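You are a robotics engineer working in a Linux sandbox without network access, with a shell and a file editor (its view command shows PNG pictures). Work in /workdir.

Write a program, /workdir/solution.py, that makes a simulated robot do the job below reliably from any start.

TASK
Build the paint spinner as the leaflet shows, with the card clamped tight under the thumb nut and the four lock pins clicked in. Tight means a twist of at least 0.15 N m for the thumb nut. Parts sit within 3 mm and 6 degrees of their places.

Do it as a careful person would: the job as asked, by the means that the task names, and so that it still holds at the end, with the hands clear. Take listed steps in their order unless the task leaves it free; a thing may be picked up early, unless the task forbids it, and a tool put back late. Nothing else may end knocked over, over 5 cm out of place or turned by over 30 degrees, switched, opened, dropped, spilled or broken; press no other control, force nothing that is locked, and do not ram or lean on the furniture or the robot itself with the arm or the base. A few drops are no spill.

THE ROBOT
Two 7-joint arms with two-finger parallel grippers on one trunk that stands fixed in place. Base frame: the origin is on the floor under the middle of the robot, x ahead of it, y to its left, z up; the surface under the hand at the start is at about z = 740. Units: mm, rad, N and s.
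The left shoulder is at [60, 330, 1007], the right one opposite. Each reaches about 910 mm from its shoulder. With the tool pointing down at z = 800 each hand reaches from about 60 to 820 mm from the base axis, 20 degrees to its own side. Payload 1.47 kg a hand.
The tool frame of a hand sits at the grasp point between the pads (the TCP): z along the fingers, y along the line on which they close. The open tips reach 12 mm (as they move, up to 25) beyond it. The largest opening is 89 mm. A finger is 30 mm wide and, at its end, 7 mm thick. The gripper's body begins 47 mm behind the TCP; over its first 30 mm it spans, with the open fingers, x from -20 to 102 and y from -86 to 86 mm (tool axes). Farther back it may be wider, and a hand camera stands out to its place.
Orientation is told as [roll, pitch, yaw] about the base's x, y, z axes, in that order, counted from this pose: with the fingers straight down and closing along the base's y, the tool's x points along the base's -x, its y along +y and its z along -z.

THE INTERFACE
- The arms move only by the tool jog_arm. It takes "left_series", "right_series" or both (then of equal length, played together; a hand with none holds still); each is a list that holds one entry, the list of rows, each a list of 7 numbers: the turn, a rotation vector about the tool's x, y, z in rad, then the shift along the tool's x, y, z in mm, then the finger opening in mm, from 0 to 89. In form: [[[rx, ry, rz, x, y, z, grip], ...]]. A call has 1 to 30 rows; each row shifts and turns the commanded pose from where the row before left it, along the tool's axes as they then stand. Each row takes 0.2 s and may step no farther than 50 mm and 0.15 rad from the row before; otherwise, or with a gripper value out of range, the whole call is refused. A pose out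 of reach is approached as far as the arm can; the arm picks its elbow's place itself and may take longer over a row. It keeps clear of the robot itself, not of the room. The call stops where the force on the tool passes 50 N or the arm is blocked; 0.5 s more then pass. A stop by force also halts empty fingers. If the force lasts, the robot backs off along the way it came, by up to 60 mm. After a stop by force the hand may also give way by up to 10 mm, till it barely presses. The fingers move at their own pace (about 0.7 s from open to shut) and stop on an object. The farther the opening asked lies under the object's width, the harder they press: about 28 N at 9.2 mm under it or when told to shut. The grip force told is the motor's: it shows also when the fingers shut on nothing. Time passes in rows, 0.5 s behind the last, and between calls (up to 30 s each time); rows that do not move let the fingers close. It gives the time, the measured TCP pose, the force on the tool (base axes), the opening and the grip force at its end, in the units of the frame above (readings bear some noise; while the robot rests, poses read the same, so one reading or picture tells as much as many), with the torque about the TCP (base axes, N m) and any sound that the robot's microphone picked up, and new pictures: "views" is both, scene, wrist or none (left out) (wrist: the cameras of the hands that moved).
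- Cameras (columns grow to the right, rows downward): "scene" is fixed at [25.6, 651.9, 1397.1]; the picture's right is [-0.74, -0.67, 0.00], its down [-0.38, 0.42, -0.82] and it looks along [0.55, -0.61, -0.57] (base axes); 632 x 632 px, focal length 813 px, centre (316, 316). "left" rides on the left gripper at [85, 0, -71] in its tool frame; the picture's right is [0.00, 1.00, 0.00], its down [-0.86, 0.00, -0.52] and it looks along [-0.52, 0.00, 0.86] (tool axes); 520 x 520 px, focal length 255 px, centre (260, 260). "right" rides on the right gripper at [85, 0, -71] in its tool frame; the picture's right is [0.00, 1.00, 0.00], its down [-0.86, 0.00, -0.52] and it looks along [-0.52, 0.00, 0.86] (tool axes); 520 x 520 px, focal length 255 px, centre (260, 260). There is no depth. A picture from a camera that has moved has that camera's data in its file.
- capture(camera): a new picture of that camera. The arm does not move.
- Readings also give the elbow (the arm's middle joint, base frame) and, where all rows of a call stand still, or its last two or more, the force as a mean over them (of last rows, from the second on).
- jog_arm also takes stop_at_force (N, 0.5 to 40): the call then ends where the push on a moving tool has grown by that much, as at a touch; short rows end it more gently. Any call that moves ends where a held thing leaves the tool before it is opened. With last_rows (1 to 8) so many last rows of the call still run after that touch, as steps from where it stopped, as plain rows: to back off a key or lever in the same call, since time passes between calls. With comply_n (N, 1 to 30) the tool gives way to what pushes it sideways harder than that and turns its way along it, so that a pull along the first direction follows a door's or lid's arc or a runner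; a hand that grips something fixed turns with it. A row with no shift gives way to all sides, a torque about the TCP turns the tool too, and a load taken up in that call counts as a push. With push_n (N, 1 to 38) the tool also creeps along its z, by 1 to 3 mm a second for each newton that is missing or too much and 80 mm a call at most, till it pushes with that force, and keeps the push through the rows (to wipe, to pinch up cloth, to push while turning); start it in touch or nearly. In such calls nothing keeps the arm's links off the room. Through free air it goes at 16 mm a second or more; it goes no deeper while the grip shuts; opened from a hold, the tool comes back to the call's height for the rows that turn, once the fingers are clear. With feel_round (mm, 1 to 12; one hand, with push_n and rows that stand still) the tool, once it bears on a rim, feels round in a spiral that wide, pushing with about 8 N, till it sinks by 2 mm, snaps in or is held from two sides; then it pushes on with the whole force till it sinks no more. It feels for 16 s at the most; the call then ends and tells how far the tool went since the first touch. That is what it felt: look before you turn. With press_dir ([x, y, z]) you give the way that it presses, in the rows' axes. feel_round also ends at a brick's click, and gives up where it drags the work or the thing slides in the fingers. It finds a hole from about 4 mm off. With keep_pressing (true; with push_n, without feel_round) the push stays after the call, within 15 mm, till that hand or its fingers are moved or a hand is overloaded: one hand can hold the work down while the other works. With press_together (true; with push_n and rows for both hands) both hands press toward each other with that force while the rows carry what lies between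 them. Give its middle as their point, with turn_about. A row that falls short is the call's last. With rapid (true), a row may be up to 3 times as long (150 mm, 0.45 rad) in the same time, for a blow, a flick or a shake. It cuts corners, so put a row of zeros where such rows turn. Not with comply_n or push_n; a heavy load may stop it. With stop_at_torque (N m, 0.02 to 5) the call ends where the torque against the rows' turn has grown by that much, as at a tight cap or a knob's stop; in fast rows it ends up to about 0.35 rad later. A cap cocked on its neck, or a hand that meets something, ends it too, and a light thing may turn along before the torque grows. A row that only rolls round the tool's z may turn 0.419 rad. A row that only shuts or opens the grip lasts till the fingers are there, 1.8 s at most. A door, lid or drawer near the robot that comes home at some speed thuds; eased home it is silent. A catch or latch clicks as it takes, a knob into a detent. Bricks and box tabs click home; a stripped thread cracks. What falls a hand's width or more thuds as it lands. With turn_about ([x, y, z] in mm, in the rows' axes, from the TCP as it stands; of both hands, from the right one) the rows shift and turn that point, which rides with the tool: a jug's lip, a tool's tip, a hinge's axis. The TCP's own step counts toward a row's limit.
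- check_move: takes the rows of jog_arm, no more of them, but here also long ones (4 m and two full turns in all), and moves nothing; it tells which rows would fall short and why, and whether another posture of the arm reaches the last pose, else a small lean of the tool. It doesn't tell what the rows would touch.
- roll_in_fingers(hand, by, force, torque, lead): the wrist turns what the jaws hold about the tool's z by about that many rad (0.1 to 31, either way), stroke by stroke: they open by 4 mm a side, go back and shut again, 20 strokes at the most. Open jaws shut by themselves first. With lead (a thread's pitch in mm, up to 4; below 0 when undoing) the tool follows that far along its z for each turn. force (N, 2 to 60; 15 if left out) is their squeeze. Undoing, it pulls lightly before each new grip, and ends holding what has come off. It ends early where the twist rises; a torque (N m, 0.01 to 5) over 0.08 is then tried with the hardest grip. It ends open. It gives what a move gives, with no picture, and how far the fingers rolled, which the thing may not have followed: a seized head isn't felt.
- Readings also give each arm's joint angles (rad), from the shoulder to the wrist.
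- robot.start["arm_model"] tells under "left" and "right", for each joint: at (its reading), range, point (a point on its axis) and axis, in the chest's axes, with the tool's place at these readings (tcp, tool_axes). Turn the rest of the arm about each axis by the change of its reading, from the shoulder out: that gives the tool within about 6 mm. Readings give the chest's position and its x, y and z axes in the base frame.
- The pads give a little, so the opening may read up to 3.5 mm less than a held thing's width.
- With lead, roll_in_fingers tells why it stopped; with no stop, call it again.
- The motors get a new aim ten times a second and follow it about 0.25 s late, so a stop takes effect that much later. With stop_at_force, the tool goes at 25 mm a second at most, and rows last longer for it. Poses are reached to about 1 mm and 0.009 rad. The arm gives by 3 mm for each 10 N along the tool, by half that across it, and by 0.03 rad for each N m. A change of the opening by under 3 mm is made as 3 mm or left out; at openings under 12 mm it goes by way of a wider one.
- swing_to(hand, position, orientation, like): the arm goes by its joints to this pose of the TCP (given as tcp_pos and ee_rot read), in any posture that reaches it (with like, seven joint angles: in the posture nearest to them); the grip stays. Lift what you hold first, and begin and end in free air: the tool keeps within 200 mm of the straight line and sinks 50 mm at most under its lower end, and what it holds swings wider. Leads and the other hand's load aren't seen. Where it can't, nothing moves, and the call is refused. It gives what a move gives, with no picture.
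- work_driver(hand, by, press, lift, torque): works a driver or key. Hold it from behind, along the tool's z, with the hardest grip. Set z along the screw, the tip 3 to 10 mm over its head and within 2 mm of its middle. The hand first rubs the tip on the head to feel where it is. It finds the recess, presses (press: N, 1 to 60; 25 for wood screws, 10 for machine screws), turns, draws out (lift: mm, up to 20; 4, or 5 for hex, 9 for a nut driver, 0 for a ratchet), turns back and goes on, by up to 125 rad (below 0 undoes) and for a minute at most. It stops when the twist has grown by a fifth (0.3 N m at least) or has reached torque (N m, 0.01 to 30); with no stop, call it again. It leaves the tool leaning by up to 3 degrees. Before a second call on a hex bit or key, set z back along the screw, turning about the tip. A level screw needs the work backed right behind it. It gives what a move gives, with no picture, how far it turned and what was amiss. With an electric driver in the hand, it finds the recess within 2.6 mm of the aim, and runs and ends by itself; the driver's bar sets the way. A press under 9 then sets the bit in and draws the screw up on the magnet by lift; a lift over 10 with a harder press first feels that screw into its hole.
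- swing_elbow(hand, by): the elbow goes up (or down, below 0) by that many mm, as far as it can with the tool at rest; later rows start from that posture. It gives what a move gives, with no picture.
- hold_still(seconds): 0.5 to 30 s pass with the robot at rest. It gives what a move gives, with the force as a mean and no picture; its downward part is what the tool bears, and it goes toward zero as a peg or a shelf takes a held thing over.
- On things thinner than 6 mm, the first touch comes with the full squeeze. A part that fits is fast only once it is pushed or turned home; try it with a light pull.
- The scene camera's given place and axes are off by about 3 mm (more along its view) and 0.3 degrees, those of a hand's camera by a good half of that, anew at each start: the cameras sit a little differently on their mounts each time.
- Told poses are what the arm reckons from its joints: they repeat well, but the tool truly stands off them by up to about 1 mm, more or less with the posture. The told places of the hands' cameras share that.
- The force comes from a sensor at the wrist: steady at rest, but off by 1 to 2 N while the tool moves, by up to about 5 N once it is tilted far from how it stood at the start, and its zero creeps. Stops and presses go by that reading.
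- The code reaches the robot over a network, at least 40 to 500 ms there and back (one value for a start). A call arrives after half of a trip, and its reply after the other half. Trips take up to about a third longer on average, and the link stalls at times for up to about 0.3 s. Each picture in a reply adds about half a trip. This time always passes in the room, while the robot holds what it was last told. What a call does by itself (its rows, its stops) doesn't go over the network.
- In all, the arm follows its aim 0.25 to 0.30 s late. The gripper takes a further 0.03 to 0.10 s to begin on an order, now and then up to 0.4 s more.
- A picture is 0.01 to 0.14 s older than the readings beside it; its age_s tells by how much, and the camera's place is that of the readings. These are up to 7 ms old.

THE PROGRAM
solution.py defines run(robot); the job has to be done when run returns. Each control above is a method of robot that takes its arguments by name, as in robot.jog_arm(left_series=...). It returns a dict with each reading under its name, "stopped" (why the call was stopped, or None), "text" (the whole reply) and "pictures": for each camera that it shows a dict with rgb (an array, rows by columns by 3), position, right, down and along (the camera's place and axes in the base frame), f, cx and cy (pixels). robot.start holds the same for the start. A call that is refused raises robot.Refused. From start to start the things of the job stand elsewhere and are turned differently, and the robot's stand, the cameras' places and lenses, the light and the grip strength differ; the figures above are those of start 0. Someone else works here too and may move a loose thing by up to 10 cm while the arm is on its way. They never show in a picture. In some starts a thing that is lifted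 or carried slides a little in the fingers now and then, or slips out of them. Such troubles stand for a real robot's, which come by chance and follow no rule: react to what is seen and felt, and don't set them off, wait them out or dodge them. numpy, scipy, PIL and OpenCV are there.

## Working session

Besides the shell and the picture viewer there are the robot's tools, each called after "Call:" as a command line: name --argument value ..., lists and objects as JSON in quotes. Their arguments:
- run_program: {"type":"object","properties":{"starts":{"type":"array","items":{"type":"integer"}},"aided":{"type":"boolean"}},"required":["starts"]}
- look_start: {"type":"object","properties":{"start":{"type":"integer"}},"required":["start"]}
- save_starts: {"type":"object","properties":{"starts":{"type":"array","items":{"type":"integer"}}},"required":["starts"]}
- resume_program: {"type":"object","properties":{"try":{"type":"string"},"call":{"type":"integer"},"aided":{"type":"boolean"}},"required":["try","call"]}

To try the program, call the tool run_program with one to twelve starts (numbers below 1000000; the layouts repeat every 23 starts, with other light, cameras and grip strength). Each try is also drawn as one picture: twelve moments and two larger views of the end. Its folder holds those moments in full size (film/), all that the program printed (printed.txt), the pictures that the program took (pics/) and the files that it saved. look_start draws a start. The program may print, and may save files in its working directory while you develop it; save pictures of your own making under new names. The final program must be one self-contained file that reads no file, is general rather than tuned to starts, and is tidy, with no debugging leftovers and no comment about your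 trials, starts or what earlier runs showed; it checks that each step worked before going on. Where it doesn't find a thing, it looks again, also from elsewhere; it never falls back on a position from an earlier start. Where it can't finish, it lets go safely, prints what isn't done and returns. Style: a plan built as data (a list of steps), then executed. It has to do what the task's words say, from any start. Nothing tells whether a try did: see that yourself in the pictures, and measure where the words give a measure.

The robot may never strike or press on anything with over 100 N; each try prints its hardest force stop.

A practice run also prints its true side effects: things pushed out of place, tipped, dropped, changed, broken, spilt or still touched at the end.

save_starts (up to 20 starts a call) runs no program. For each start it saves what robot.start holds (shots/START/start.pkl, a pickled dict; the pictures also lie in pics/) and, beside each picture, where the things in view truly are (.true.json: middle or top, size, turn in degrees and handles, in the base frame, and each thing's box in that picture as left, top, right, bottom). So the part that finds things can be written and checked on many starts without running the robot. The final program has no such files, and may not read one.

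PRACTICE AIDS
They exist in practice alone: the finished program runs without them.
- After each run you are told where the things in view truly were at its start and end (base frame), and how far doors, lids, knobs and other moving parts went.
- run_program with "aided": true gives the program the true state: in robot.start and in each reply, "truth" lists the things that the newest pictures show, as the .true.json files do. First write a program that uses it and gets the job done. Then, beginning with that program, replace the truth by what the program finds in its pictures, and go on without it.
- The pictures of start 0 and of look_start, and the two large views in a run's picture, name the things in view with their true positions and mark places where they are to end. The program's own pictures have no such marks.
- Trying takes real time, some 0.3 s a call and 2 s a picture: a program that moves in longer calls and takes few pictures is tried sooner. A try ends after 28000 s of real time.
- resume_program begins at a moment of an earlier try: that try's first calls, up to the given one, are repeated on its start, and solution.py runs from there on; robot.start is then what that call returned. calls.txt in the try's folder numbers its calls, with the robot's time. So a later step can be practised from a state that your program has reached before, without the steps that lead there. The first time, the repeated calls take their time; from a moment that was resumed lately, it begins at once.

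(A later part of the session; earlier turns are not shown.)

```bash
cd /workdir && cmp solution.py final_v2.py && echo same && wc -l solution.py && ls runs | tail -15 && grep -n "TABLE + 10" solution.py dev/p7_build.py
```

```text
same
2367 solution.py
059_start103
059_start104
059_start99
060_start108
060_start109
060_start110
060_start111
060_start112
060_start113
060_start114
060_start115
060_start116
060_start117
060_start118
060_start119
solution.py:2301:                if tub and 60 < thing.distance(tub.p) < 110 and thing.p[2] < TABLE + 10:
dev/p7_build.py:623:                if tub and 60 < thing.distance(tub.p) < 110 and thing.p[2] < TABLE + 10:
```

View /workdir/runs/060_start113/film.png

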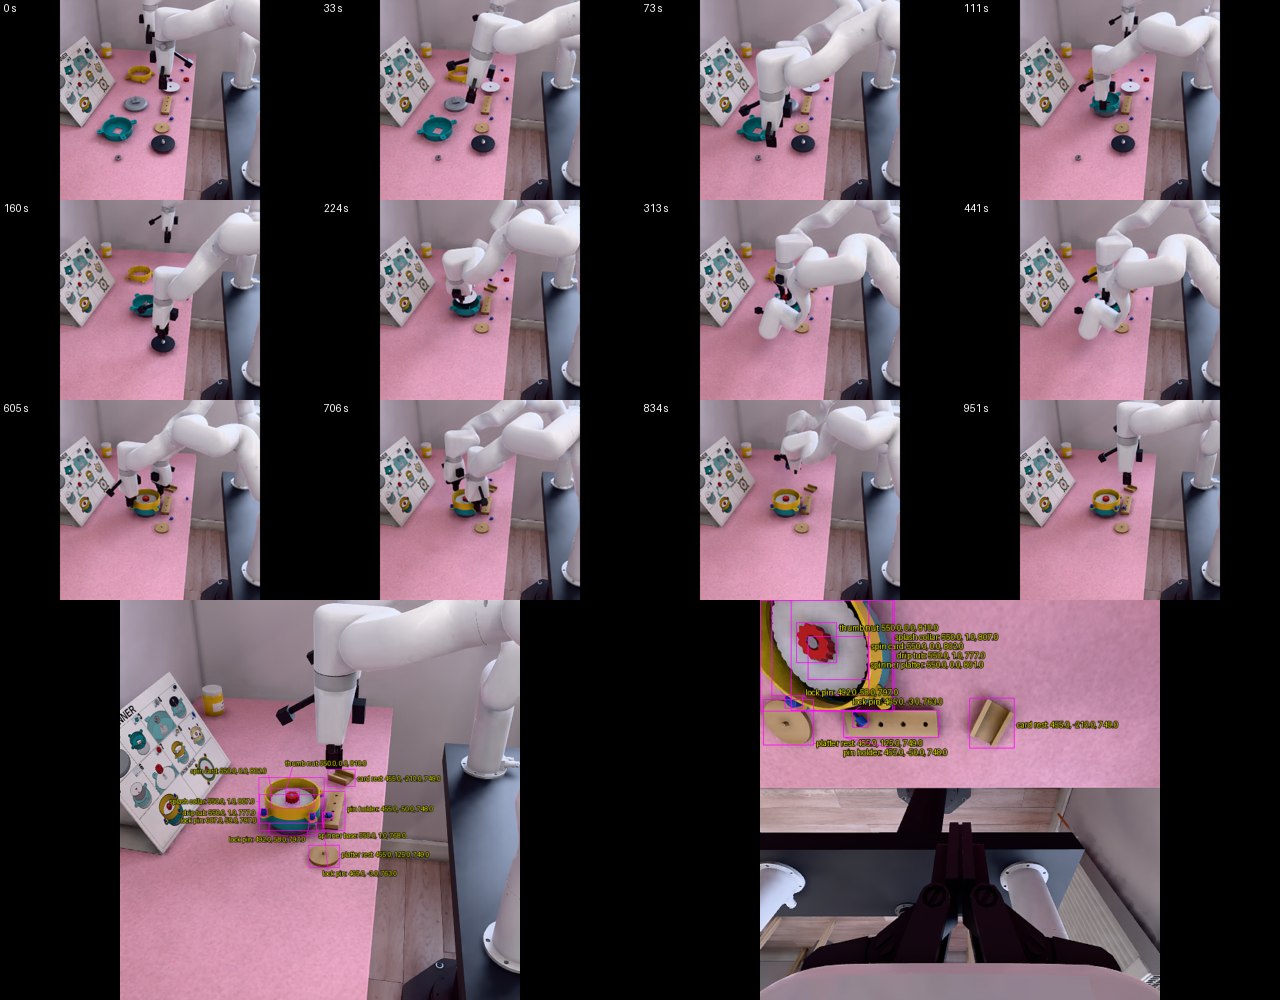

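View /workdir/runs/060_start119/film.png

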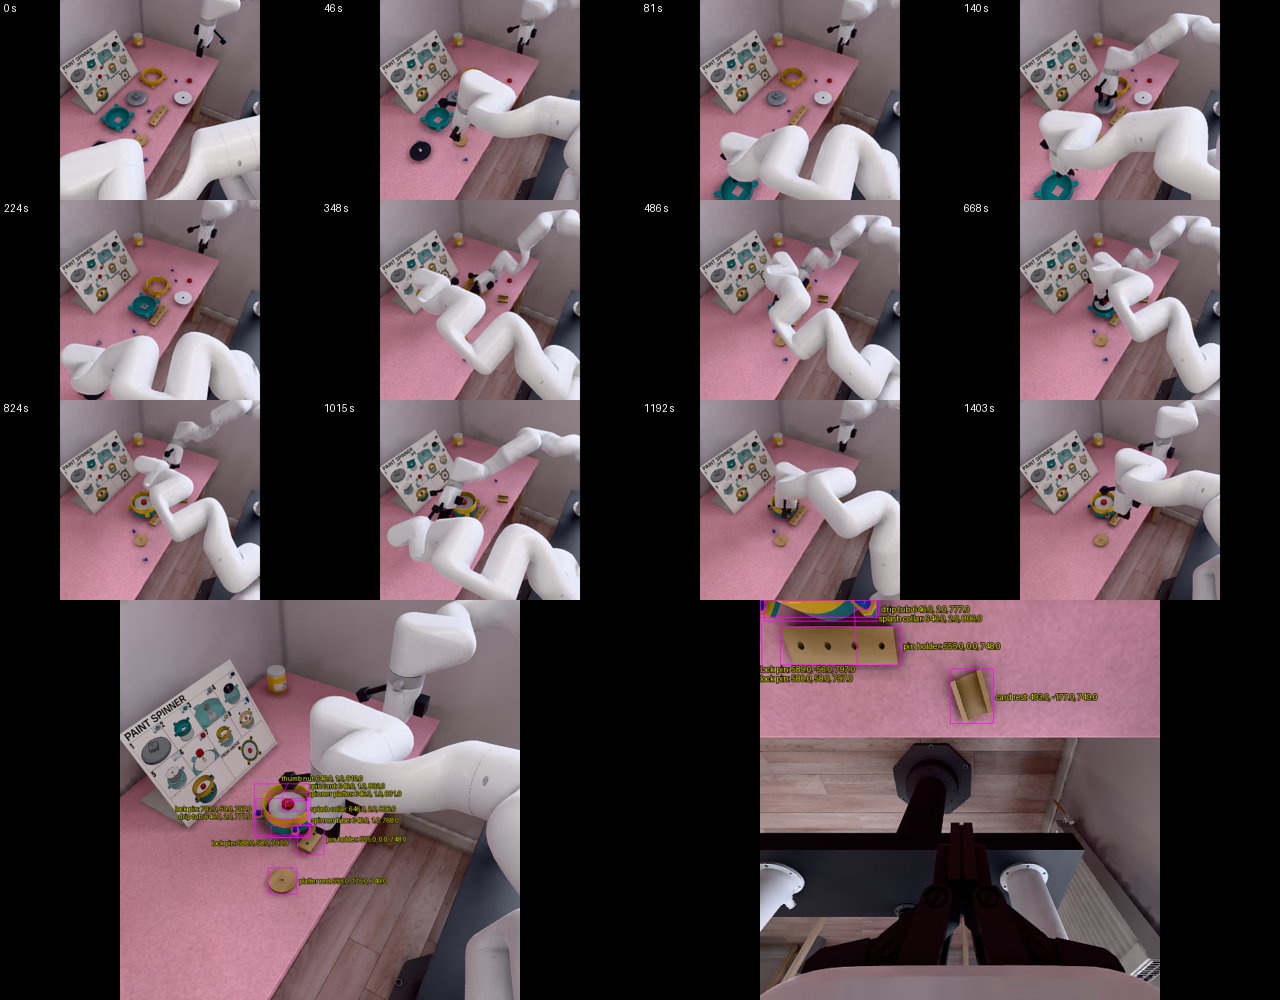

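```bash
cd /workdir && sed -n 470,690p dev/p7_build.py
```

```text
        Gives how far the hand sank under load.
        """
        loaded = []
        for _ in range(28):
            now = push.force[2]
            if now > 2.5:
                loaded.append(push.hand.p[2])
            if now > force:
                break
            reply = self.rig.move_together({push.hand: push.aim_for(now + (4 if 1 < now < 38 else 2.5)),
                                            brace.hand: brace.aim_for(0.5 * now + 2.5)})
            if "snap" in reply["text"] or push.hand.p[2] < lowest:
                return PIN_SHANK
            if reply["stopped"]:
                break
        return loaded[0] - push.hand.p[2] if loaded else 0.0

    def ease_off(self, *pushes):
        self.rig.move_together({push.hand: (push.hand.p, push.rot) for push in pushes})

    def line_up(self, hand, lug):
        """Nudges the collar by its wall, from one side or the other, till a lug's two holes line up."""
        def mismatch():
            view = self.watch_spinner(hand)
            hole = self.hole(lug)[0]
            return self.bench.mismatch(view, hole) @ unit(level_part(hole - collar.p))

        collar = self.bench.part("collar")
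        first = mismatch()
        if abs(first) < 0.8:
            return
        pusher = hand if first < 0 else hand.other
        if pusher is not hand:
            hole, rot = self.hole(OPPOSITE[lug])
            self.travel(pusher, hole + OFF_WALL * rot[:, 0] + 40 * UP, rot)
        points = gripper_points(round(pusher.opening)) @ pusher.rot.T + pusher.p - collar.p
        gap = np.linalg.norm(points[points[:, 2] < collar.shape.top, :2], axis=1).min() - COLLAR_RADIUS
        home, inward = pusher.aim, unit(level_part(collar.p - pusher.p))
        for reach in gap + np.arange(0, 4.5, 0.7):
            pusher.move(home + reach * inward, pace=2.0)
            if mismatch() * np.sign(first) < 0.45:
                break
        pusher.move(home)

    def stand_pin(self, hand, lug):
        """Starts the pin that a hand holds in a lug's hole; gives the brace on the opposite lug."""
        def pose():
            hole, rot = self.hole(lug)
            axes = rot @ hand.load.rot
            return hand.pose_for(Thing("pin", hole, turn_between(axes[:, 0], -UP) @ axes))

        p, rot = pose()
        self.travel(hand, p + 55 * UP, rot)
        self.watch_spinner(hand)
        hand.move(pose()[0] + 20 * UP, pace=12.0)
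        if sum(thing.kind == "pin" for thing in self.bench.built) < 2:
            self.line_up(hand, lug)
        brace = self.touch_lug(hand.other, OPPOSITE[lug])
        view = self.watch_spinner(hand)
        p, rot = pose()
        aside = self.bench.mismatch(view, self.hole(lug)[0])
        hand.settle(p + unit(aside) * min(0.6 * length(aside), 0.7) + (PIN_SHANK + 2) * UP, rot, within=0.5)
        push, lowest = Push(hand), p[2] + 2.5
        for spot in [push.spot, *(p + aside + rot @ offset for offset in PIN_PROBES)]:
            push.slide_to(spot)
            sunk = self.bear_down(push, brace, 15.5, lowest)
            if 1.6 < sunk < PIN_SHANK:
                sunk += self.bear_down(push, brace, 19.0, lowest)
            self.ease_off(push, brace)
            self.feel_load(hand)
            if p[2] + PIN_SHANK - hand.p[2] > (3.0 if sunk > 2.7 else 4.0):
                self.bench.built.append(self.let_go(hand, 30 * UP))
                return brace
        for each in self.hands:
            each.shift(40 * UP)
        raise Trouble("the pin does not go in")

    def lock(self, lug):
        """Puts a pin in a lug and presses it till it clicks."""
        hand, snaps = self.hands[SIDES.index(lug.split()[1])], self.rig.snaps
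        if self.pin_in(lug):
            brace = self.touch_lug(hand.other, OPPOSITE[lug])
        else:
            if not hand.load:
                self.pass_pin(self.fetch_pin(hand.other))
            brace = self.stand_pin(hand, lug)
        push = self.touch_lug(hand, lug)
        pin, home = self.pin_in(lug), self.hole(lug)[0][2]
        force = HARDEST_PUSH if self.rig.snaps == snaps else 8.0
        self.bear_down(push, brace, force, home + PIN_HEAD + tip_reach(0) - 1.5)
        self.ease_off(push, brace)
        pin.p[2] = max(home, hand.p[2] - tip_reach(0) - PIN_HEAD)
        for each in self.hands:
            each.shift(40 * UP)
        if pin.p[2] > home + 2.7:
            raise Trouble("the pin has not clicked in")

    # ---- after troubles, and at the end

    def uncover(self, thing):
        """Drags the spinner by a lug away from a small thing that no hand can get at beside it."""
        if choose(grasps(self.hands, thing), self.bench.relief(self.bench.fixed())):
            return
        tub = self.bench.part("tub")
        middle = vec(*tub.p[:2], TABLE)
        gaps = {other: min(95.0, distance_to(other, middle))
                for other in self.bench.things if other.kind in MOVABLE}
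        sites = [(cost + far, p) for far in (25, 35, 45, 60) for way in COMPASS
                 if thing.distance(p := middle + far * heading(way)) > 102
                 and all(distance_to(other, p) > gap for other, gap in gaps.items())
                 and (cost := self.site_cost(p)) is not None]
        stance = choose(lug_grasps(self.hands, tub), self.bench.relief(), stretch=EASY_STRETCH)
        if not sites or not stance:
            return
        hand, drag = stance.hand, min(sites, key=lambda site: site[0])[1] - middle
        self.park(hand.other)
        hand.grip = stance.opening
        self.travel(hand, stance.p + 45 * UP, stance.rot)
        known = tub.p
        self.watch_spinner(hand)
        hand.settle(stance.p + tub.p - known + 25 * UP, stance.rot, within=1.0)
        if not hand.shift(-25 * UP, pace=4.0, stop_at_force=3.0):
            hand.set_grip(stance.width - 4)
            start = hand.p
            hand.shift(drag, pace=3.0, stop_at_force=12.0)
            for part in (*self.bench.built, *self.keep_free):
                part.p = part.p + level_part(hand.p - start)
            hand.set_grip(stance.opening)
        hand.shift(45 * UP, pace=8.0)
        self.watch_spinner(hand)

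    def recover(self):
        """Frees the hands after a step went wrong; what can't be put down as it lay stays in them."""
        self.in_the_works, fallen = [], []
        for hand in self.hands:
            hand.take_over()
            if hand.has_lost_load:
                fallen.append((hand, hand.held().p))
                hand.load = None
            if not hand.load and hand.opening > hand.grip + 2:
                hand.set_grip(min(hand.opening + 10, WIDE_OPEN))
        for hand, p in fallen:
            self.park(hand.other)
            self.look_over(hand, p)
        for hand in self.hands:
            if hand.load and hand.load.rot[2, 2] < -0.5:
                self.park(hand.other)
                self.put_aside(hand)
            if hand.twisted and not hand.load and self.site is not None:
                self.park(hand)
        if not self.bench.loads():
            tub = self.bench.part("tub")
            for thing in [thing for thing in self.bench.things if thing.shape.radius < 20]:
                if tub and 60 < thing.distance(tub.p) < 110 and thing.p[2] < TABLE + 10:
                    self.uncover(thing)
            for thing in self.upset():
                self.lay_down(self.take_for(thing, steep_grasps, self.hands))

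    def give_up(self):
        """Puts down what the hands hold and takes them away, as far as that works."""
        with reported():
            self.recover()
        for hand in self.hands:
            if hand.load:
                with reported():
                    self.lay_down(hand)
        with reported():
            self.withdraw()

    def withdraw(self):
        for hand in self.hands:
            self.park(hand)
        for hand in self.hands:
            self.travel(hand, *outlook(hand, 430, 160, 1020, 0))


def card_in_fingers(rot):
    """The card in the tool frame after a flat grasp with these tool axes."""
    up = vec(0, np.sign(rot[2, 1]), 0)
    return Thing("card", vec(0, 0, 60) - 0.6 * up, turn_between(UP, up))


# ---------------------------------------------------------------- the plan

Step = namedtuple("Step", "name action arguments")
PLAN = [
    Step("look over the table", Builder.survey, ()),
    Step("choose a place to build", Builder.choose_site, ()),
    Step("stand the base there", Builder.place_base, ()),
    Step("put the drip tub on the boss", Builder.seat, ("tub",)),
    Step("put the bearing on the spindle", Builder.seat, ("bearing",)),
    Step("put the platter on the bearing", Builder.seat, ("platter",)),
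    Step("put the card on the stud", Builder.place_card, ()),
    Step("put the thumb nut on the stud", Builder.seat, ("nut",)),
    Step("tighten the thumb nut", Builder.tighten_nut, ()),
    Step("put the splash collar on the tub", Builder.seat, ("collar",)),
    *(Step(f"click a pin into the {lug} lug", Builder.lock, (lug,)) for lug in LUGS),
    Step("take the hands away", Builder.withdraw, ()),
]
ATTEMPTS = 8


def carry_out(builder, step):
    """Does a step, trying again after troubles; tells whether it worked."""
    for _ in range(ATTEMPTS):
        with reported(f"{step.name}: "):
            builder.recover()
            step.action(builder, *step.arguments)
            return True
    return False


def run(robot):
    builder = Builder(robot)
    for index, step in enumerate(PLAN):
        if not carry_out(builder, step):
            builder.give_up()
            print("Not done:", "; ".join(step.name for step in PLAN[index:]))
            return
    print("The paint spinner is built.")
```

```bash
cd /workdir && cat runs/060_start113/printed.txt | cut -c1-220 | tail -60; wc -l dev/p*.py
```

```text
click a pin into the near left lug: the left hand was stopped: stopped in row 18 (left hand): the held thing left the tool; the commanded pose is now the measured one
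click a pin into the near right lug: no hand can get at a pin
click a pin into the near right lug: no hand can get at a pin
click a pin into the near right lug: no hand can get at a pin
click a pin into the near right lug: no hand can get at a pin
click a pin into the near right lug: no hand can get at a pin
click a pin into the near right lug: no hand can get at a pin
click a pin into the near right lug: no hand can get at a pin
click a pin into the near right lug: no hand can get at a pin
Not done: click a pin into the near right lug; take the hands away
   187 dev/p1_motion.py
   272 dev/p2_hand.py
   179 dev/p3_shapes.py
   311 dev/p4_vision.py
   231 dev/p5_bench.py
   498 dev/p6_handling.py
   689 dev/p7_build.py
  2367 total
```

```bash
cd /workdir && cat dev/p5_bench.py
```

```text
# ---------------------------------------------------------------- the table and what is on it

COUNTS = {"tub": 1, "collar": 1, "base": 1, "card": 1, "platter": 1, "pin holder": 1,
          "platter rest": 1, "nut": 1, "pin": 4, "bearing": 1}
MOVABLE = ("base", "tub", "bearing", "platter", "nut", "collar", "pin")
RINGS = ("tub", "collar")
UPSET = {"pin": "standing pin", "bearing": "bearing on edge", "nut": "nut on edge"}
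OTHERWISE = {**UPSET, **{upset: flat for flat, upset in UPSET.items()}}
LEVELS = {"card": 18.0, "pin": 6.6}
# half the length and width, and the height, of the flat tops on which a small part may land
PERCHES = {"pin holder": (72, 20, 16.0), "platter rest": (35, 35, 8.2), "card": (52, 52, 1.2),
           "platter": (50, 50, 16.6), "tub": (50, 50, 4.5)}
MAY_LEAN = (12, 12, 6, 0.06, 0.06, 0.5)


def level_of(kind):
    return TABLE + LEVELS.get(kind, 0.0)


class Relief:
    """The heights of things on a grid over the table, widened by several margins."""

    CELL, CORNER, SIZE = 2.0, vec(100, -1000), (1000, 550)
    MARGINS = (16, 10, 6, 3)

    def __init__(self, things, limits):
        self.heights = np.full(self.SIZE, np.inf, np.float32)
        (x0, y0), (x1, y1) = self.cells(np.array(limits))
        self.heights[y0:y1, x0:x1] = TABLE + 0.4
        solids = []
        for thing in things:
            corners = thing.whole().corners()
            solids += [corners[solid] for solid in thing.shape.whole.solids]
        for solid in sorted(solids, key=lambda solid: solid[:, 2].max()):
            cv2.fillConvexPoly(self.heights, cv2.convexHull(self.cells(solid)), solid[:, 2].max() + 1.5)
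        self.widened = {margin: cv2.dilate(self.heights, cv2.getStructuringElement(
            cv2.MORPH_ELLIPSE, (2 * (margin // 2) + 1,) * 2)) for margin in self.MARGINS}

    def cells(self, points):
        cells = np.round((points[..., :2] - self.CORNER) / self.CELL).astype(np.int32)
        return np.clip(cells, 0, (self.SIZE[1] - 1, self.SIZE[0] - 1)).astype(np.int32)

    def room(self, points):
        """The widest margin that the points keep from everything; 0 if they keep none."""
        x, y = self.cells(points).T
        return next((margin for margin in self.MARGINS
                     if (points[:, 2] > self.widened[margin][y, x]).all()), 0)


class Bench:
    """What is known of the table: things lie about on it, built is the spinner so far.

    handled are the kinds of things that have been picked up, and so may have fallen.
    """

    def __init__(self, hands):
        self.hands = hands
        self.things, self.built, self.handled = [], [], set()
        self.low, self.high = vec(300, -600), vec(1000, 600)

    def on_table(self, points):
        return ((points[..., :2] > self.low) & (points[..., :2] < self.high)).all(axis=-1)

    def of(self, kind):
        return [thing for thing in self.things if thing.kind == kind]

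    def part(self, kind):
        return next((thing for thing in self.built if thing.kind == kind), None)

    def all(self, but=()):
        return [thing for thing in self.things + self.built if thing not in but]

    def fixed(self):
        """The things that are not to be moved out of a hand's way."""
        return [thing for thing in self.things if thing.kind not in (*MOVABLE, *OTHERWISE)] + self.built

    def spared_by(self, load):
        """What a load is not to pass over: a large one the loose card, a pin the open spinner."""
        if load.shape.radius > 20:
            return self.of("card")
        return [thing for thing in self.built if thing.kind == "collar"]

    def loads(self):
        return [hand.held() for hand in self.hands if hand.load]

    def lacking(self, kind):
        """How many things of a kind are not known to lie flat, be held or be built in."""
        return COUNTS[kind] - [thing.kind for thing in self.all() + self.loads()].count(kind)

    def may_lean(self, kind):
        return kind in self.handled and kind in RINGS

    def relief(self, things=None, including=None):
        """The relief over the table and a little beyond it, far enough to include some points."""
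        low, high = vec(Relief.CORNER[0], self.low[1] - 25), self.high + (0, 25)
        if including is not None:
            low[1] = min(low[1], including[:, 1].min() - 13)
            high[1] = max(high[1], including[:, 1].max() + 13)
        return Relief(self.all() if things is None else things, (low, high))

    def review(self, views):
        """Forgets the things in whose place the table shows, and searches for those it lacks."""
        views = [view.behind(self.loads()) for view in views]
        self.things = [thing for thing in self.things if thing.kind not in COUNTS
                       or not any(is_gone(view, thing) for view in views)]
        for kind in COUNTS:
            self.search_for(views, kind, self.lacking(kind))
        perches = sorted((thing for thing in self.all() if thing.kind in PERCHES),
                         key=lambda thing: -thing.p[2] - PERCHES[thing.kind][2])
        for kind in self.handled & {*UPSET}:
            for perch in perches:
                self.search_for(views, kind, self.lacking(kind), 0.5, perch)
            for thing in self.of(UPSET[kind])[self.lacking(kind):]:
                self.things.remove(thing)
            for perch in (None, *perches):
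                count = self.lacking(kind) - len(self.of(UPSET[kind]))
                self.search_for(views, UPSET[kind], count, 0.5, perch)

    def search_for(self, views, kind, count, quality=0.0, perch=None):
        """Notes up to that many more things of a kind that the views show on the table, or on a perch."""
        def on_perch(points):
            return (np.abs((points - perch.p) @ perch.rot)[..., :2] < PERCHES[perch.kind][:2]).all(axis=-1)

        level, where, others = level_of(kind), self.on_table, self.all()
        if perch:
            level += perch.p[2] + PERCHES[perch.kind][2] - TABLE
            where, others = on_perch, [thing for thing in others if thing.shape.radius < 20]
        found = [(thing, view) for view in views if count > 0
                 for thing in search(view, kind, level, where, others, self.may_lean(kind))
                 if thing.quality > quality]
        for thing, view in sorted(found, key=lambda pair: -pair[0].quality):
            if count > 0 and all(thing.distance(other.p) > 12 for other in self.of(kind)):
                self.things.append(thing)
                count -= 1
                if kind == "platter":
                    self.measure(view, thing)
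                if kind == "card" and not self.of("card rest"):
                    self.things.append(Thing("card rest", vec(*thing.p[:2], TABLE)))

    def measure(self, view, thing):
        """Corrects a thing's pose from a view; tells whether the view shows it there."""
        neighbours = [other for other in self.all(but=[thing])
                      if other.whole().corners()[:, 2].max() > thing.corners()[:, 2].max() + 2]
        view = view.behind(neighbours + self.loads())
        freedom = MAY_LEAN if thing.kind == "platter" or thing.tilt > 0.01 else ON_LEVEL
        model = Thing(thing.kind, thing.p, thing.rot, SHAPES.get(f"{thing.kind} from close by"))
        fits = [fit([view], guess, freedom, (8, 5, 3, 2, 2))
                for guess in (model, slide_onto(view, model, 20))]
        best = max(fits, key=lambda found: found.quality * shown(view, found))
        if self.may_lean(thing.kind):
            best = level_or_leaning(view, model, best)
        thing.quality = best.quality
        if best.quality < 0.4 or shown(view, best) < 0.2:
            return False
        thing.p, thing.rot = best.p, best.rot
        if thing.kind == "platter" and thing.tilt < rad(2.5):
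            foot = min((TABLE, TABLE + 8), key=lambda z: abs(z - thing.p[2]))
            if abs(foot - thing.p[2]) < 4:
                best = fit([view], Thing("platter", vec(*thing.p[:2], foot)), reaches=(6, 3, 2))
                thing.p, thing.rot = best.p, best.rot
        if thing.kind == "base":
            thing.rot = spin(boss_yaw(view, thing))
        return True

    def lies_otherwise(self, view, thing):
        """Whether a view shows a thing upset instead of flat, or the reverse; it is noted so, if it does."""
        kind = OTHERWISE.get(thing.kind)
        if not self.handled & {kind, thing.kind} or not kind:
            return False
        guess = slide_onto(view, Thing(kind, thing.p + (level_of(kind) - level_of(thing.kind)) * UP), 30)
        other = fit([view], guess, reaches=(8, 5, 3, 2, 2))
        if other.quality < max(0.55, thing.quality + 0.1):
            return False
        self.things[self.things.index(thing)] = other
        return True

    def measure_around(self, view, middle):
        for thing in self.all(but=[middle, *self.built]):
            if thing.kind in COUNTS and thing.distance(middle.p) < 80 + thing.shape.radius:
                pixels = view.pixels(thing.corners())
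                if (view.sample(view.hidden, pixels[None], 1.0) < 0.5).mean() > 0.7:
                    self.measure(view, thing)

    def follow_spinner(self, view):
        """Corrects the spinner's place from a view; tells whether the view shows it there."""
        known = self.part("collar") or self.part("tub") or self.part("base")
        view = view.behind(self.loads())
        covers = [self.part("platter")] if known.kind == "tub" and self.part("platter") else []
        seen = fit([view.behind(covers, grow=4)], known, reaches=(8, 5, 3, 2, 2))
        unmoved = seen.distance(known.p) < 3 and angle_between(seen.rot, known.rot) < 0.05
        if seen.quality < (0.22 if unmoved else 0.4):
            seen = next(iter(search(view, known.kind, known.p[2], self.on_table, self.things)), None)
            if seen is None:
                return False
        if known.kind == "base" and seen.distance(known.p) > 3:
            seen.rot = spin(boss_yaw(view, seen))
        twist, old = spin(wrap(seen.yaw - known.yaw, QUARTER)), known.p
        for thing in self.built:
            thing.p, thing.rot = seen.p + twist @ (thing.p - old), twist @ thing.rot
        if known.kind == "tub" and not self.part("platter"):
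            self.follow_boss(view)
        return True

    def follow_boss(self, view):
        """Corrects the spindle's place from the boss where it shows in the tub."""
        base, tub = self.part("base"), self.part("tub")
        boss = Thing("boss", vec(*tub.p[:2], TABLE), tub.rot)
        covers = [Thing("spindle", boss.p, shape=Shape("grey", [SPINDLE])),
                  *filter(None, [self.part("bearing")])]
        boss = fit([view.behind(covers, grow=3)], boss, (3, 3, 0, 0, 0, 0.03), (5, 3, 2, 2))
        if boss.quality > 0.5:
            base.p = boss.p

    def mismatch(self, view, hole):
        """How far the tub's hole lies aside of this hole of the collar."""
        collar = self.part("collar")
        tub = Thing("tub", vec(*collar.p[:2], self.part("tub").p[2]), collar.rot)
        tub = fit([view.behind([collar, *self.loads()], grow=1)], tub, (2, 2, 0, 0, 0, 0.03), (4, 3, 2, 2))
        return level_part(tub.p + tub.rot @ collar.rot.T @ (hole - collar.p) - hole) * (tub.quality > 0.25)

    def free_spots(self, radius, keep_free):
        """Places with room for a thing, each with how far it is from all else."""
        relief = self.relief(self.all() + keep_free)
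        x, y = np.meshgrid(*(np.arange(size) * relief.CELL for size in relief.SIZE[::-1]))
        places = np.dstack([x, y]) + relief.CORNER
        free = (relief.heights < TABLE + 1) & self.on_table(places - 15) & self.on_table(places + 15)
        room = cv2.distanceTransform(free.astype(np.uint8), cv2.DIST_L2, 5) * relief.CELL - radius
        places, room = places[::8, ::8], room[::8, ::8]
        return zip(places[room > 12], room[room > 12])
```

```bash
cd /workdir && cat dev/p6_handling.py
```

```text
# ---------------------------------------------------------------- choosing where a hand works

# opening and width of the grip, height of the fingertips on the part, its height on the
# spinner, and how far above that it first meets the part below
Part = namedtuple("Part", "opening width tips seat entry")
PARTS = {
    "base": Part(50, 36.0, 25.0, 0.0, 0.0),
    "tub": Part(22, 4.6, 13.0, 22.0, 12.0),
    "bearing": Part(34, 23.6, 2.0, 34.0, 22.0),
    "platter": Part(24, 11.6, 19.0, 44.0, 12.0),
    "card": Part(20, 0.0, 0.0, 60.8, 17.0),
    "nut": Part(43, 31.8, 3.0, 73.0, 5.0),
    "collar": Part(22, 4.6, 21.0, 47.0, 5.5),
    "pin": Part(18, 4.8, -4.6, 56.5, PIN_SHANK),
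    "lug": Part(36, 22.0, 23.0, 0.0, 0.0),
    "standing pin": Part(16, 4.8, PIN_HEAD + 1.5, 0.0, 0.0),
    "bearing on edge": Part(38, 23.6, 3.0, 0.0, 0.0),
    "nut on edge": Part(43, 31.4, 6.0, 0.0, 0.0),
}
EASY_STRETCH, FULL_STRETCH = 0.97, 0.99
CRAMPED = {16: 0.0, 10: 3.0, 6: 10.0, 3: 30.0}
COMPASS = np.arange(24) * rad(15)


def strain(stretch):
    return 250 * max(0.0, stretch - 0.9, 4 * stretch - 3.81)


class Stance:
    """A pose in which a hand might work; it gets there from p + way_in."""

    def __init__(self, hand, p, rot, opening, cost=0.0, way_in=None, width=0.0, goal=None):
        self.hand, self.p, self.rot, self.opening = hand, p, rot, opening
        self.cost, self.width, self.goal = cost, width, goal
        self.way_in = 30 * UP if way_in is None else way_in

    def points(self):
        points = gripper_points(round(self.opening)) @ self.rot.T + self.p
        return np.vstack([points, points + self.way_in]) if self.way_in[2] < 20 else points

    def effort(self, limit):
        """Grows with the arm's stretch and twist; None if the pose is out of reach."""
        hand = self.hand
        stretch = max(hand.chain.stretch(p, self.rot) for p in (self.p, self.p + self.way_in))
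        if stretch > limit or hand.chain.is_folded(self.p + self.way_in, self.rot):
            return None
        ahead = unit(level_part(self.p - hand.chain.shoulder))
        return (self.cost + strain(stretch) - 2.5 * self.rot[:, 0] @ ahead -
                0.02 * hand.outward * self.p[1] - 10 * hand.is_at(self.p + self.way_in, self.rot, 12))

    def is_like(self, other):
        return length(self.p - other.p) < 15 and angle_between(self.rot, other.rot) < 1.0

    def suits_joints(self):
        joints, miss = self.hand.chain.posture(self.p, self.rot)
        return miss < 2 and abs(joints[5]) > WRIST_BEND and abs(joints[6]) < 2.97


def ranked(stances, relief, penalty=lambda stance: 0.0, stretch=FULL_STRETCH):
    """The stances that are in reach and touch nothing, best first."""
    rated = []
    for stance in stances:
        effort = stance.effort(stretch)
        room = effort is not None and relief.room(stance.points())
        if room:
            rated.append((effort + CRAMPED[room] + penalty(stance), stance))
    rated.sort(key=lambda pair: pair[0])
    return (stance for _, stance in rated if stance.suits_joints())


def choose(stances, relief, **options):
    return next(ranked(stances, relief, **options), None)


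def pinch(hand, thing, point, camera_side, lean, part, cost=0.0):
    """A grasp from above on a point of a thing, leaning about the line on which the jaws close."""
    rot = tool_axes(camera_side, lean)
    covered = thing.shape.top - part.tips if thing.kind in RINGS else 5.5
    ahead = min(30 * math.cos(lean), covered / max(math.tan(lean), 1e-3))
    corner = point + part.tips * UP - heading(camera_side) * (ahead - covered * math.tan(lean)) / 2
    p = corner - rot @ vec(-15, 0, tip_reach(np.clip(19, part.width, part.opening)))
    rot = thing.rot @ rot
    way_in = -rot[:, 2] * (thing.shape.whole.top - part.tips + 20) / math.cos(lean)
    return Stance(hand, thing.p + thing.rot @ p, rot, part.opening, cost + 35 * lean, way_in, part.width)


def shank_grasps(hands, pin):
    """The grasps that leave a lying pin's head free for the other hand."""
    return [pinch(hand, pin, vec(16.5, 0, 0), side, 0.0, PARTS["pin"], cost)
            for hand in hands for side, cost in ((math.pi, 0), (0.0, 10))]


def grasps(hands, thing, leans=(0, 14, 28, 42)):
    """All the ways to take a thing from above."""
    part = PARTS[thing.kind]
    if thing.kind in RINGS:
        holds = [(64.5 * heading(a + off), a + off + side * QUARTER, part, 10 * abs(off))
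                 for a in COMPASS[::6] for off in (0, -0.3, 0.3) for side in (1, -1)]
    elif thing.kind == "pin":
        across, along = part._replace(opening=23, width=13), part._replace(opening=31, width=21)
        holds = ([(vec(-5.5, 0, 0), side, across, 0) for side in (0, math.pi)] +
                 [(vec(-0.6, y, 0), side, along, 10 + 8 * abs(y))
                  for side in (QUARTER, -QUARTER) for y in (0, 4, -4)])
    else:
        sides = COMPASS[::6] if thing.kind == "base" else COMPASS[::12] if thing.shape.period else COMPASS
        holds = [(np.zeros(3), side, part, 0) for side in sides]
    ways = [(0, rad(lean)) for lean in leans]
    if thing.shape.radius < 20 and 0 in leans:
        ways += [(off, 0.0) for off in (9, -9, 12.5, -12.5)]
    return [pinch(hand, thing, point + off * heading(side), side, lean, grip, cost + off ** 2 / 9)
            for hand in hands for point, side, grip, cost in holds for off, lean in ways]


upright_grasps = functools.partial(grasps, leans=(0,))
steep_grasps = functools.partial(grasps, leans=(42,))
slanting_grasps = functools.partial(grasps, leans=(56,))


def onward_grasps(hands, disc):
    """The steep grasps from which a disc on its edge is laid down toward its x axis."""
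    return [stance for stance in steep_grasps(hands, disc) if stance.rot[:, 0] @ disc.rot[:, 0] > 0]


def placings(hand, kind, p, yaw=0.0, cost=0.0, step=rad(30), lift=30.0):
    """The stances that put a hand's load level at p, in each turn that looks the same."""
    goals = [Thing(kind, p, spin(yaw + a)) for a in np.arange(0, 6.28, step)]
    return [Stance(hand, *hand.pose_for(goal), hand.load_width + 10, cost, lift * UP, goal=goal)
            for goal in goals]


def distance_to(thing, p):
    """How far a point on the table is from a thing's outline."""
    hull = cv2.convexHull(thing.whole().corners()[:, :2].astype(np.float32))
    return -cv2.pointPolygonTest(hull, (float(p[0]), float(p[1])), True)


# ---------------------------------------------------------------- handling things

# x, y to the hand's own side, z and lean in degrees of the poses that overlook the table
OUTLOOKS = ((470, 260, 1020, 12), (660, 220, 1020, 28))
CLOSER_OUTLOOKS = ((440, 380, 930, 10), (620, 380, 930, 20), (700, 200, 950, 35),
                   (560, 90, 930, 10), (420, 130, 930, 0))
ROUTES = ((30, False), (55, False), (80, False), (110, False), (80, True), (110, True),
          (150, False), (150, True), (210, True))
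FEELING_ROUND = ((0, 0), (1, 0), (-1, 0), (0, 1), (0, -1), (2, 0), (-2, 0),
                 (1, 1), (-1, -1), (1, -1), (-1, 1), (3, 0), (-3, 0))


def outlook(hand, x, y, z, lean):
    return vec(x, y * hand.outward, z), tool_axes(0.0, rad(lean))


class Worker:
    """Finds, takes, carries and puts down things.

    in_the_works are the things about to be picked up; failed are the grasps that came to nothing.
    """

    def __init__(self, robot):
        self.rig = Rig(robot)
        self.hands = self.rig.hands
        self.bench = Bench(self.hands)
        self.keep_free = []
        self.in_the_works = []
        self.failed = []

    def bypass(self, hand, start, end):
        """The stop, if one is needed, that takes a load round what it must not fall on."""
        spared = self.bench.spared_by(hand.load) if hand.load else []

        def cost(stops):
            poses = [start, *stops, end]
            path = [at + axes @ hand.load.p for leg in zip(poses, poses[1:])
                    for at, axes in poses_between(*leg, 15.0)]
            return len(path) + sum(np.clip(110 - thing.distance(at), 0, 30) / 3
                                   for thing in spared for at in path)

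        if not spared or length((end[0] - start[0])[:2]) < 60:
            return []
        z, farthest = max(start[0][2], end[0][2]), max(start[0][0], end[0][0], 600)
        offset, choices = end[1] @ hand.load.p, [[]]
        for thing, radius, angle in itertools.product(spared, (125, 170, 220), COMPASS):
            at = vec(*(thing.p + radius * heading(angle) - offset)[:2], z)
            if (self.bench.on_table(at + offset - 40) and self.bench.on_table(at + offset + 40)
                    and at[0] < farthest and hand.outward * at[1] > -150
                    and hand.chain.stretch(at, end[1]) < EASY_STRETCH
                    and not hand.chain.is_folded(at, end[1])):
                choices.append([(at, end[1])])
        return min(choices, key=lambda stops: cost(stops) + 10 * len(stops))

    def way(self, hand, p, rot):
        """Poses that take a hand up, over everything on the table, and down to a pose."""
        body = gripper_points(round(hand.opening if hand.load else hand.grip))
        if hand.load:
            body = np.vstack([body, hand.load.whole().corners()])
        relief = self.bench.relief(including=body @ hand.aim_rot.T + hand.aim)
        for margin, (height, round_about) in itertools.product((10, 3), ROUTES):
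            start, end = (vec(*at[:2], max(at[2], TABLE + height - (body @ axes[2]).min()))
                          for at, axes in ((hand.aim, hand.aim_rot), (p, rot)))
            ends = (start, hand.aim_rot), (end, rot)
            stops = ([(vec(min(at[0], 580), *at[1:]), axes) for at, axes in ends] if round_about
                     else self.bypass(hand, *ends))
            poses = hand.route([ends[0]] * 3 + stops + [ends[1]])
            across = [(at, axes) for at, axes in poses if at[2] > min(start[2], end[2]) - 0.1
                      and (at[2] > start[2] - 0.1 or length((at - start)[:2]) > 0.1)]
            if all(relief.room(body @ axes.T + at - 12 * UP) >= margin for at, axes in across):
                return poses + poses_between((end, rot), (p, rot), 25.0)
        raise Trouble(f"the {hand.side} hand has no free way")

    def travel(self, hand, p, rot):
        """Takes a hand to a pose; it turns by its joints where rows would wind the arm up."""
        if hand.rot[:, 2] @ rot[:, 2] < math.cos(rad(50)):
            with contextlib.suppress(Refusal):
                self.swing_over(hand, p, rot)
        hand.follow(self.way(hand, p, rot))
        if angle_between(hand.rot, rot) > 0.15:
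            self.swing_over(hand, p, rot)
            hand.follow(self.way(hand, p, rot))

    def swing_over(self, hand, p, rot):
        """Lifts a hand well clear and swings it to above a pose."""
        start, end = (vec(min(at[0], 580), at[1], max(at[2], TABLE + 210)) for at in (hand.aim, p))
        hand.follow(self.way(hand, start, hand.aim_rot))
        hand.swing(end, rot)

    def park(self, hand):
        """Takes a hand out of the other's way, and untwists its arm."""
        pose = outlook(hand, 500, 420, 960, 0)
        if not hand.is_at(*pose, within=20):
            self.travel(hand, *pose)
        if hand.twisted:
            hand.swing(*pose)

    def overlook(self, hand, outlooks):
        views = []
        for place in outlooks:
            self.travel(hand, *outlook(hand, *place))
            views.append(hand.look())
        return views

    def find(self, kind):
        """A loose thing of a kind; looks again, from more and more places, if none is known."""
        for outlooks in (OUTLOOKS, CLOSER_OUTLOOKS):
            for hand in self.hands:
                if not self.bench.of(kind):
                    self.park(hand.other)
                    self.bench.review(self.overlook(hand, outlooks))
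            if self.bench.of(kind):
                return self.bench.of(kind)[0]
            if self.upset():
                raise Trouble(f"the {kind} does not lie flat")
            if outlooks is OUTLOOKS and self.bench.of("platter") and kind in ("bearing", "pin"):
                self.set_aside(self.bench.of("platter")[0])
        raise Trouble(f"the {kind} is not to be seen")

    def upset(self):
        """The things that don't lie as they should, as far as a hand can get at them."""
        return [thing for thing in self.bench.things if thing.kind in UPSET.values()
                and choose(grasps(self.hands, thing), self.bench.relief(self.bench.fixed()))]

    def look_over(self, hand, p):
        """Brings what is known of the things round a place up to date."""
        self.travel(hand, vec(min(p[0] - 20, 660), p[1], TABLE + 210), tool_axes(0.0, rad(20)))
        self.bench.review([hand.look()])

    def sight(self, hand, thing):
        """Measures a thing and its neighbours from close by; looks round if it isn't as it was."""
        view = hand.look()
        there = self.bench.measure(view, thing)
        if self.bench.lies_otherwise(view, thing):
            raise Trouble(f"the {thing.kind} does not lie as it seemed")
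        if not there:
            self.bench.things.remove(thing)
            self.look_over(hand, thing.p)
            raise Trouble(f"the {thing.kind} is not where it was")
        self.bench.measure_around(view, thing)

    def inspect(self, hand, thing):
        """Sights a thing from right above."""
        self.park(hand.other)
        hand.grip = 0.0
        self.travel(hand, thing.p + vec(-55, 0, 100), tool_axes(0.0))
        self.sight(hand, thing)

    def make_way(self, stances, but=()):
        """The best of the stances, after setting aside what has to go for it."""
        stance = choose(stances, self.bench.relief(self.bench.all(but)))
        if stance:
            return stance
        loose = [thing for thing in self.bench.things
                 if thing.kind in MOVABLE and thing not in (*but, *self.in_the_works)]
        reliefs = {thing: self.bench.relief([thing]) for thing in loose}

        def blockers(stance):
            points = stance.points()
            return [thing for thing in loose if reliefs[thing].room(points) < 6]

        stance = choose(stances, self.bench.relief(self.bench.all([*but, *loose])),
                        penalty=lambda stance: 40 * len(blockers(stance)))
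        if not stance:
            raise Trouble("no hand can get at it")
        points = stance.points()
        lane = Thing("lane", np.zeros(3), shape=Shape("dark", [points[points[:, 2] < TABLE + 70]]))
        for thing in blockers(stance):
            self.set_aside(thing, keep_free=[lane])
        return stance

    def approach(self, thing, ways, hands):
        """Brings a hand to above the best grasp on a thing, as it shows from there; gives that grasp."""
        hand = None
        for _ in range(6):
            stances = ways(hands, thing)
            for stance in stances:
                stance.cost += 25 * sum(map(stance.is_like, self.failed))
            stance = self.make_way(stances, but=[thing])
            above = stance.p + stance.way_in
            if stance.hand is hand and hand.is_at(above, stance.rot, within=8):
                return stance
            hand = stance.hand
            self.park(hand.other)
            hand.grip = stance.opening
            with self.trying(stance):
                self.travel(hand, above, stance.rot)
                self.sight(hand, thing)
        raise Trouble(f"the {thing.kind} looks different each time")

    @contextlib.contextmanager
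    def trying(self, stance):
        """Notes the grasp as failed if there is trouble with it."""
        self.failed.append(stance)
        yield
        self.failed.remove(stance)

    def take(self, thing, ways=grasps, hands=None):
        """Picks a thing up; gives the hand that holds it."""
        self.in_the_works.append(thing)
        stance = self.approach(thing, ways, hands or self.hands)
        self.in_the_works.remove(thing)
        hand, above = stance.hand, stance.p + stance.way_in
        hand.grip = stance.opening
        with self.trying(stance):
            hand.settle(above, stance.rot, within=1.0)
            if hand.move(stance.p, pace=5.0, stop_at_force=5.0):
                hand.move(above, pace=15.0)
                raise Trouble(f"the fingers met something at the {thing.kind}")
            hand.settle(stance.p, stance.rot, within=0.8)
            if abs(hand.set_grip(0) - stance.width) > 2.5:
                hand.set_grip(stance.opening)
                hand.move(above, pace=15.0)
                raise Trouble(f"the fingers missed the {thing.kind}")
        self.bench.handled.add(thing.kind)
        centring = hand.rot[:, 1] * (hand.rot[:, 1] @ (hand.p - stance.p))
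        self.note_load(hand, thing.at(thing.p + centring))
        self.bench.things.remove(thing)
        hand.shift(22 * UP, pace=8.0)
        self.feel_load(hand)
        return hand

    def take_for(self, thing, ways, takers):
        """Picks a thing up in one of these ways, first moving it to where that can be done."""
        if not choose(ways(takers, thing), self.bench.relief(self.bench.fixed())):
            thing = self.set_aside(thing, ways=ways, takers=takers)
        return self.take(thing, ways, takers)

    @staticmethod
    def feel_load(hand):
        if hand.has_lost_load:
            raise Trouble(f"the {hand.load.kind} slipped out of the fingers")

    @staticmethod
    def note_load(hand, thing):
        """Measures how a thing sits in the fingers that have just shut on it."""
        view = hand.look()
        seen = fit([view], thing, (2, 0.6, 0, 0, 0, 0), (5, 3, 2, 2), hand.rot)
        if thing.kind in RINGS:
            askew = fit([view], thing, (4, 4, 4, 0.05, 0.05, 0.08), (12, 8, 5, 3, 2, 2))
            seen = askew if askew.quality > seen.quality + 0.15 else seen
        hand.hold(seen if seen.quality > (0.3 if thing.kind in RINGS else 0.6) else thing)
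        hand.load_width, hand.load.quality = hand.opening, seen.quality

    def check_load(self, hand, view):
        """Corrects from a view how far the load has slid down in the fingers, or turned in them."""
        self.feel_load(hand)
        load, clear = hand.held(), hand.load.quality
        side = hand.rot[:, 1]
        across = unit(np.cross(side, UP))
        frame = np.c_[across, side, np.cross(across, side)]
        seen = max((fit([view], load.at(load.p - slid * frame[:, 2]), (0.05, 0.2, 3, 0, 0, 0),
                        (5, 3, 2, 2), frame) for slid in (0, 3, 6, 9)),
                   key=lambda found: found.quality - 0.01 * length(found.p - load.p))
        if seen.quality < 0.6 * clear and load.shape.radius > 20:
            seen = fit([view], load, (6, 0.6, 6, 0.01, 0.2, 0.05), (20, 12, 6, 3, 2, 2), frame)
        if load.kind in RINGS:
            askew = fit([view], seen, (3, 1, 2, 0.01, 0.03, 0.05), (8, 5, 3, 2, 2), frame)
            seen = askew if askew.quality > seen.quality + 0.05 else seen
        moved = (seen.p - load.p) @ frame
        if seen.quality > max(0.3, 0.6 * clear) and (moved[2] < -1.5 or length(moved[:2]) > 1.0):
            hand.hold(seen)
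            hand.load.quality = clear

    @staticmethod
    def let_go(hand, way_out=None, pace=10.0):
        """Opens the fingers and draws them back; gives the thing as it was left."""
        thing = hand.held()
        hand.set_grip(max(hand.opening + 10, 13))
        hand.load = None
        hand.shift(-40 * hand.rot[:, 2] if way_out is None else way_out, pace=pace)
        return thing

    def set_down(self, hand, stance):
        """Puts the load on the table."""
        if not stance:
            raise Trouble(f"there is no room for the {hand.load.kind}")
        self.travel(hand, stance.p + stance.way_in, stance.rot)
        view = hand.look()
        self.check_load(hand, view)
        self.bench.review([view])
        if not self.bench.relief().room(stance.goal.whole().corners() + 2 * UP):
            raise Trouble(f"something lies where the {hand.load.kind} was to go")
        p, rot = hand.pose_for(stance.goal)
        hand.settle(p + 22 * UP, rot, within=0.8)
        if not hand.shift(-16 * UP, pace=3.0, stop_at_force=3.0):
            hand.shift(-14 * UP, pace=1.5, stop_at_force=3.0)
        self.feel_load(hand)
        if hand.p[2] > p[2] + 4:
            hand.shift(stance.way_in)
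            raise Trouble(f"the {hand.load.kind} met something above the table")
        thing = stance.goal.at(vec(*self.let_go(hand).p[:2], stance.goal.p[2]))
        self.bench.things.append(thing)
        return thing

    def places_for(self, hand, radius, keep_free, takers):
        """The handiest free places for a hand's load, each after its cost."""
        thing, places = hand.held(), []
        for xy, room in self.bench.free_spots(radius, [*self.keep_free, *keep_free]):
            p = vec(*xy, level_of(thing.kind))
            stretch = min(taker.chain.stretch(p + 70 * UP, FINGERS_DOWN) for taker in takers)
            beyond = max(0.0, stretch - 0.92, hand.chain.stretch(p + 50 * UP, hand.rot) - 1.03)
            if stretch > 0.45:
                places.append((max(0.0, 65 - room) + 0.06 * thing.distance(p) + 2000 * beyond, p))
        return sorted(places, key=lambda place: place[0])[:60]

    def put_aside(self, hand, keep_free=(), ways=grasps, takers=None):
        """Puts the load on a free place where one of the takers gets at it in one of the ways."""
        takers, relief = takers or self.hands, self.bench.relief()
        stances = [stance
                   for cost, p in self.places_for(hand, hand.load.shape.whole.radius, keep_free, takers)
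                   for stance in placings(hand, hand.load.kind, p, cost=cost, step=rad(45))]
        return self.set_down(hand, next((stance for stance in ranked(stances, relief)
                                         if choose(ways(takers, stance.goal), relief)), None))

    def lay_down(self, hand):
        """Lets a load down on a free place with the hand tipped back; gives the hand's stance."""
        body = np.vstack([gripper_points(round(hand.opening)), hand.load.whole().corners()])
        places, stances = self.places_for(hand, hand.load.shape.radius + 20, (), [hand]), []
        for rot in (tool_axes(side, rad(-22)) for side in COMPASS[::3]):
            offset = (8 - (body @ rot[2]).min()) * UP - level_part(rot @ hand.load.p)
            stances += [Stance(hand, vec(*p[:2], TABLE) + offset, rot, 20, cost) for cost, p in places]
        stance = choose(stances, self.bench.relief())
        if not stance:
            raise Trouble(f"there is no room for the {hand.load.kind}")
        self.park(hand.other)
        self.travel(hand, stance.p, stance.rot)
        hand.settle(stance.p, stance.rot, within=2.0)
        hand.shift(-6 * UP, pace=1.5, stop_at_force=2.0)
        self.look_over(hand, self.let_go(hand).p)
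        return stance

    def turn_over(self, disc):
        """Turns a disc upside down: onto its edge, and from there on the same way."""
        onward = self.lay_down(self.take_for(disc, slanting_grasps, self.hands)).rot[:, 0]
        for thing in self.bench.of(UPSET[disc.kind]):
            thing.rot = spin(thing.yaw + math.pi * (thing.rot[:, 0] @ onward < 0))
            self.lay_down(self.take_for(thing, onward_grasps, self.hands))

    def set_aside(self, thing, keep_free=(), **next_use):
        return self.put_aside(self.take(thing), [thing.at(thing.p), *keep_free], **next_use)

    def lower_in(self, hand, goal, entry, engaged=3.0, force=3.0):
        """Lowers the load toward its goal, feeling round for the way in.

        It is in when it has sunk by engaged below the entry.
        """
        for along, across in FEELING_ROUND:
            p, rot = hand.pose_for(goal)
            ahead = unit(level_part(rot[:, 0]))
            hand.settle(p + along * ahead + across * np.cross(UP, ahead) + (entry + 2.5) * UP, rot)
            if not hand.shift(-8 * UP, pace=0.5, stop_at_force=force, comply_n=1.0):
                hand.shift(-(entry - 2) * UP, pace=1.0, stop_at_force=force, comply_n=1.0)
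            self.feel_load(hand)
            if hand.held().p[2] > goal.p[2] + entry - engaged and goal.kind != "card":
                self.check_load(hand, hand.look())
            if hand.held().p[2] < goal.p[2] + entry - engaged:
                return
            hand.shift(4 * UP, pace=2.0)
        raise Trouble(f"the {goal.kind} does not go in")
```

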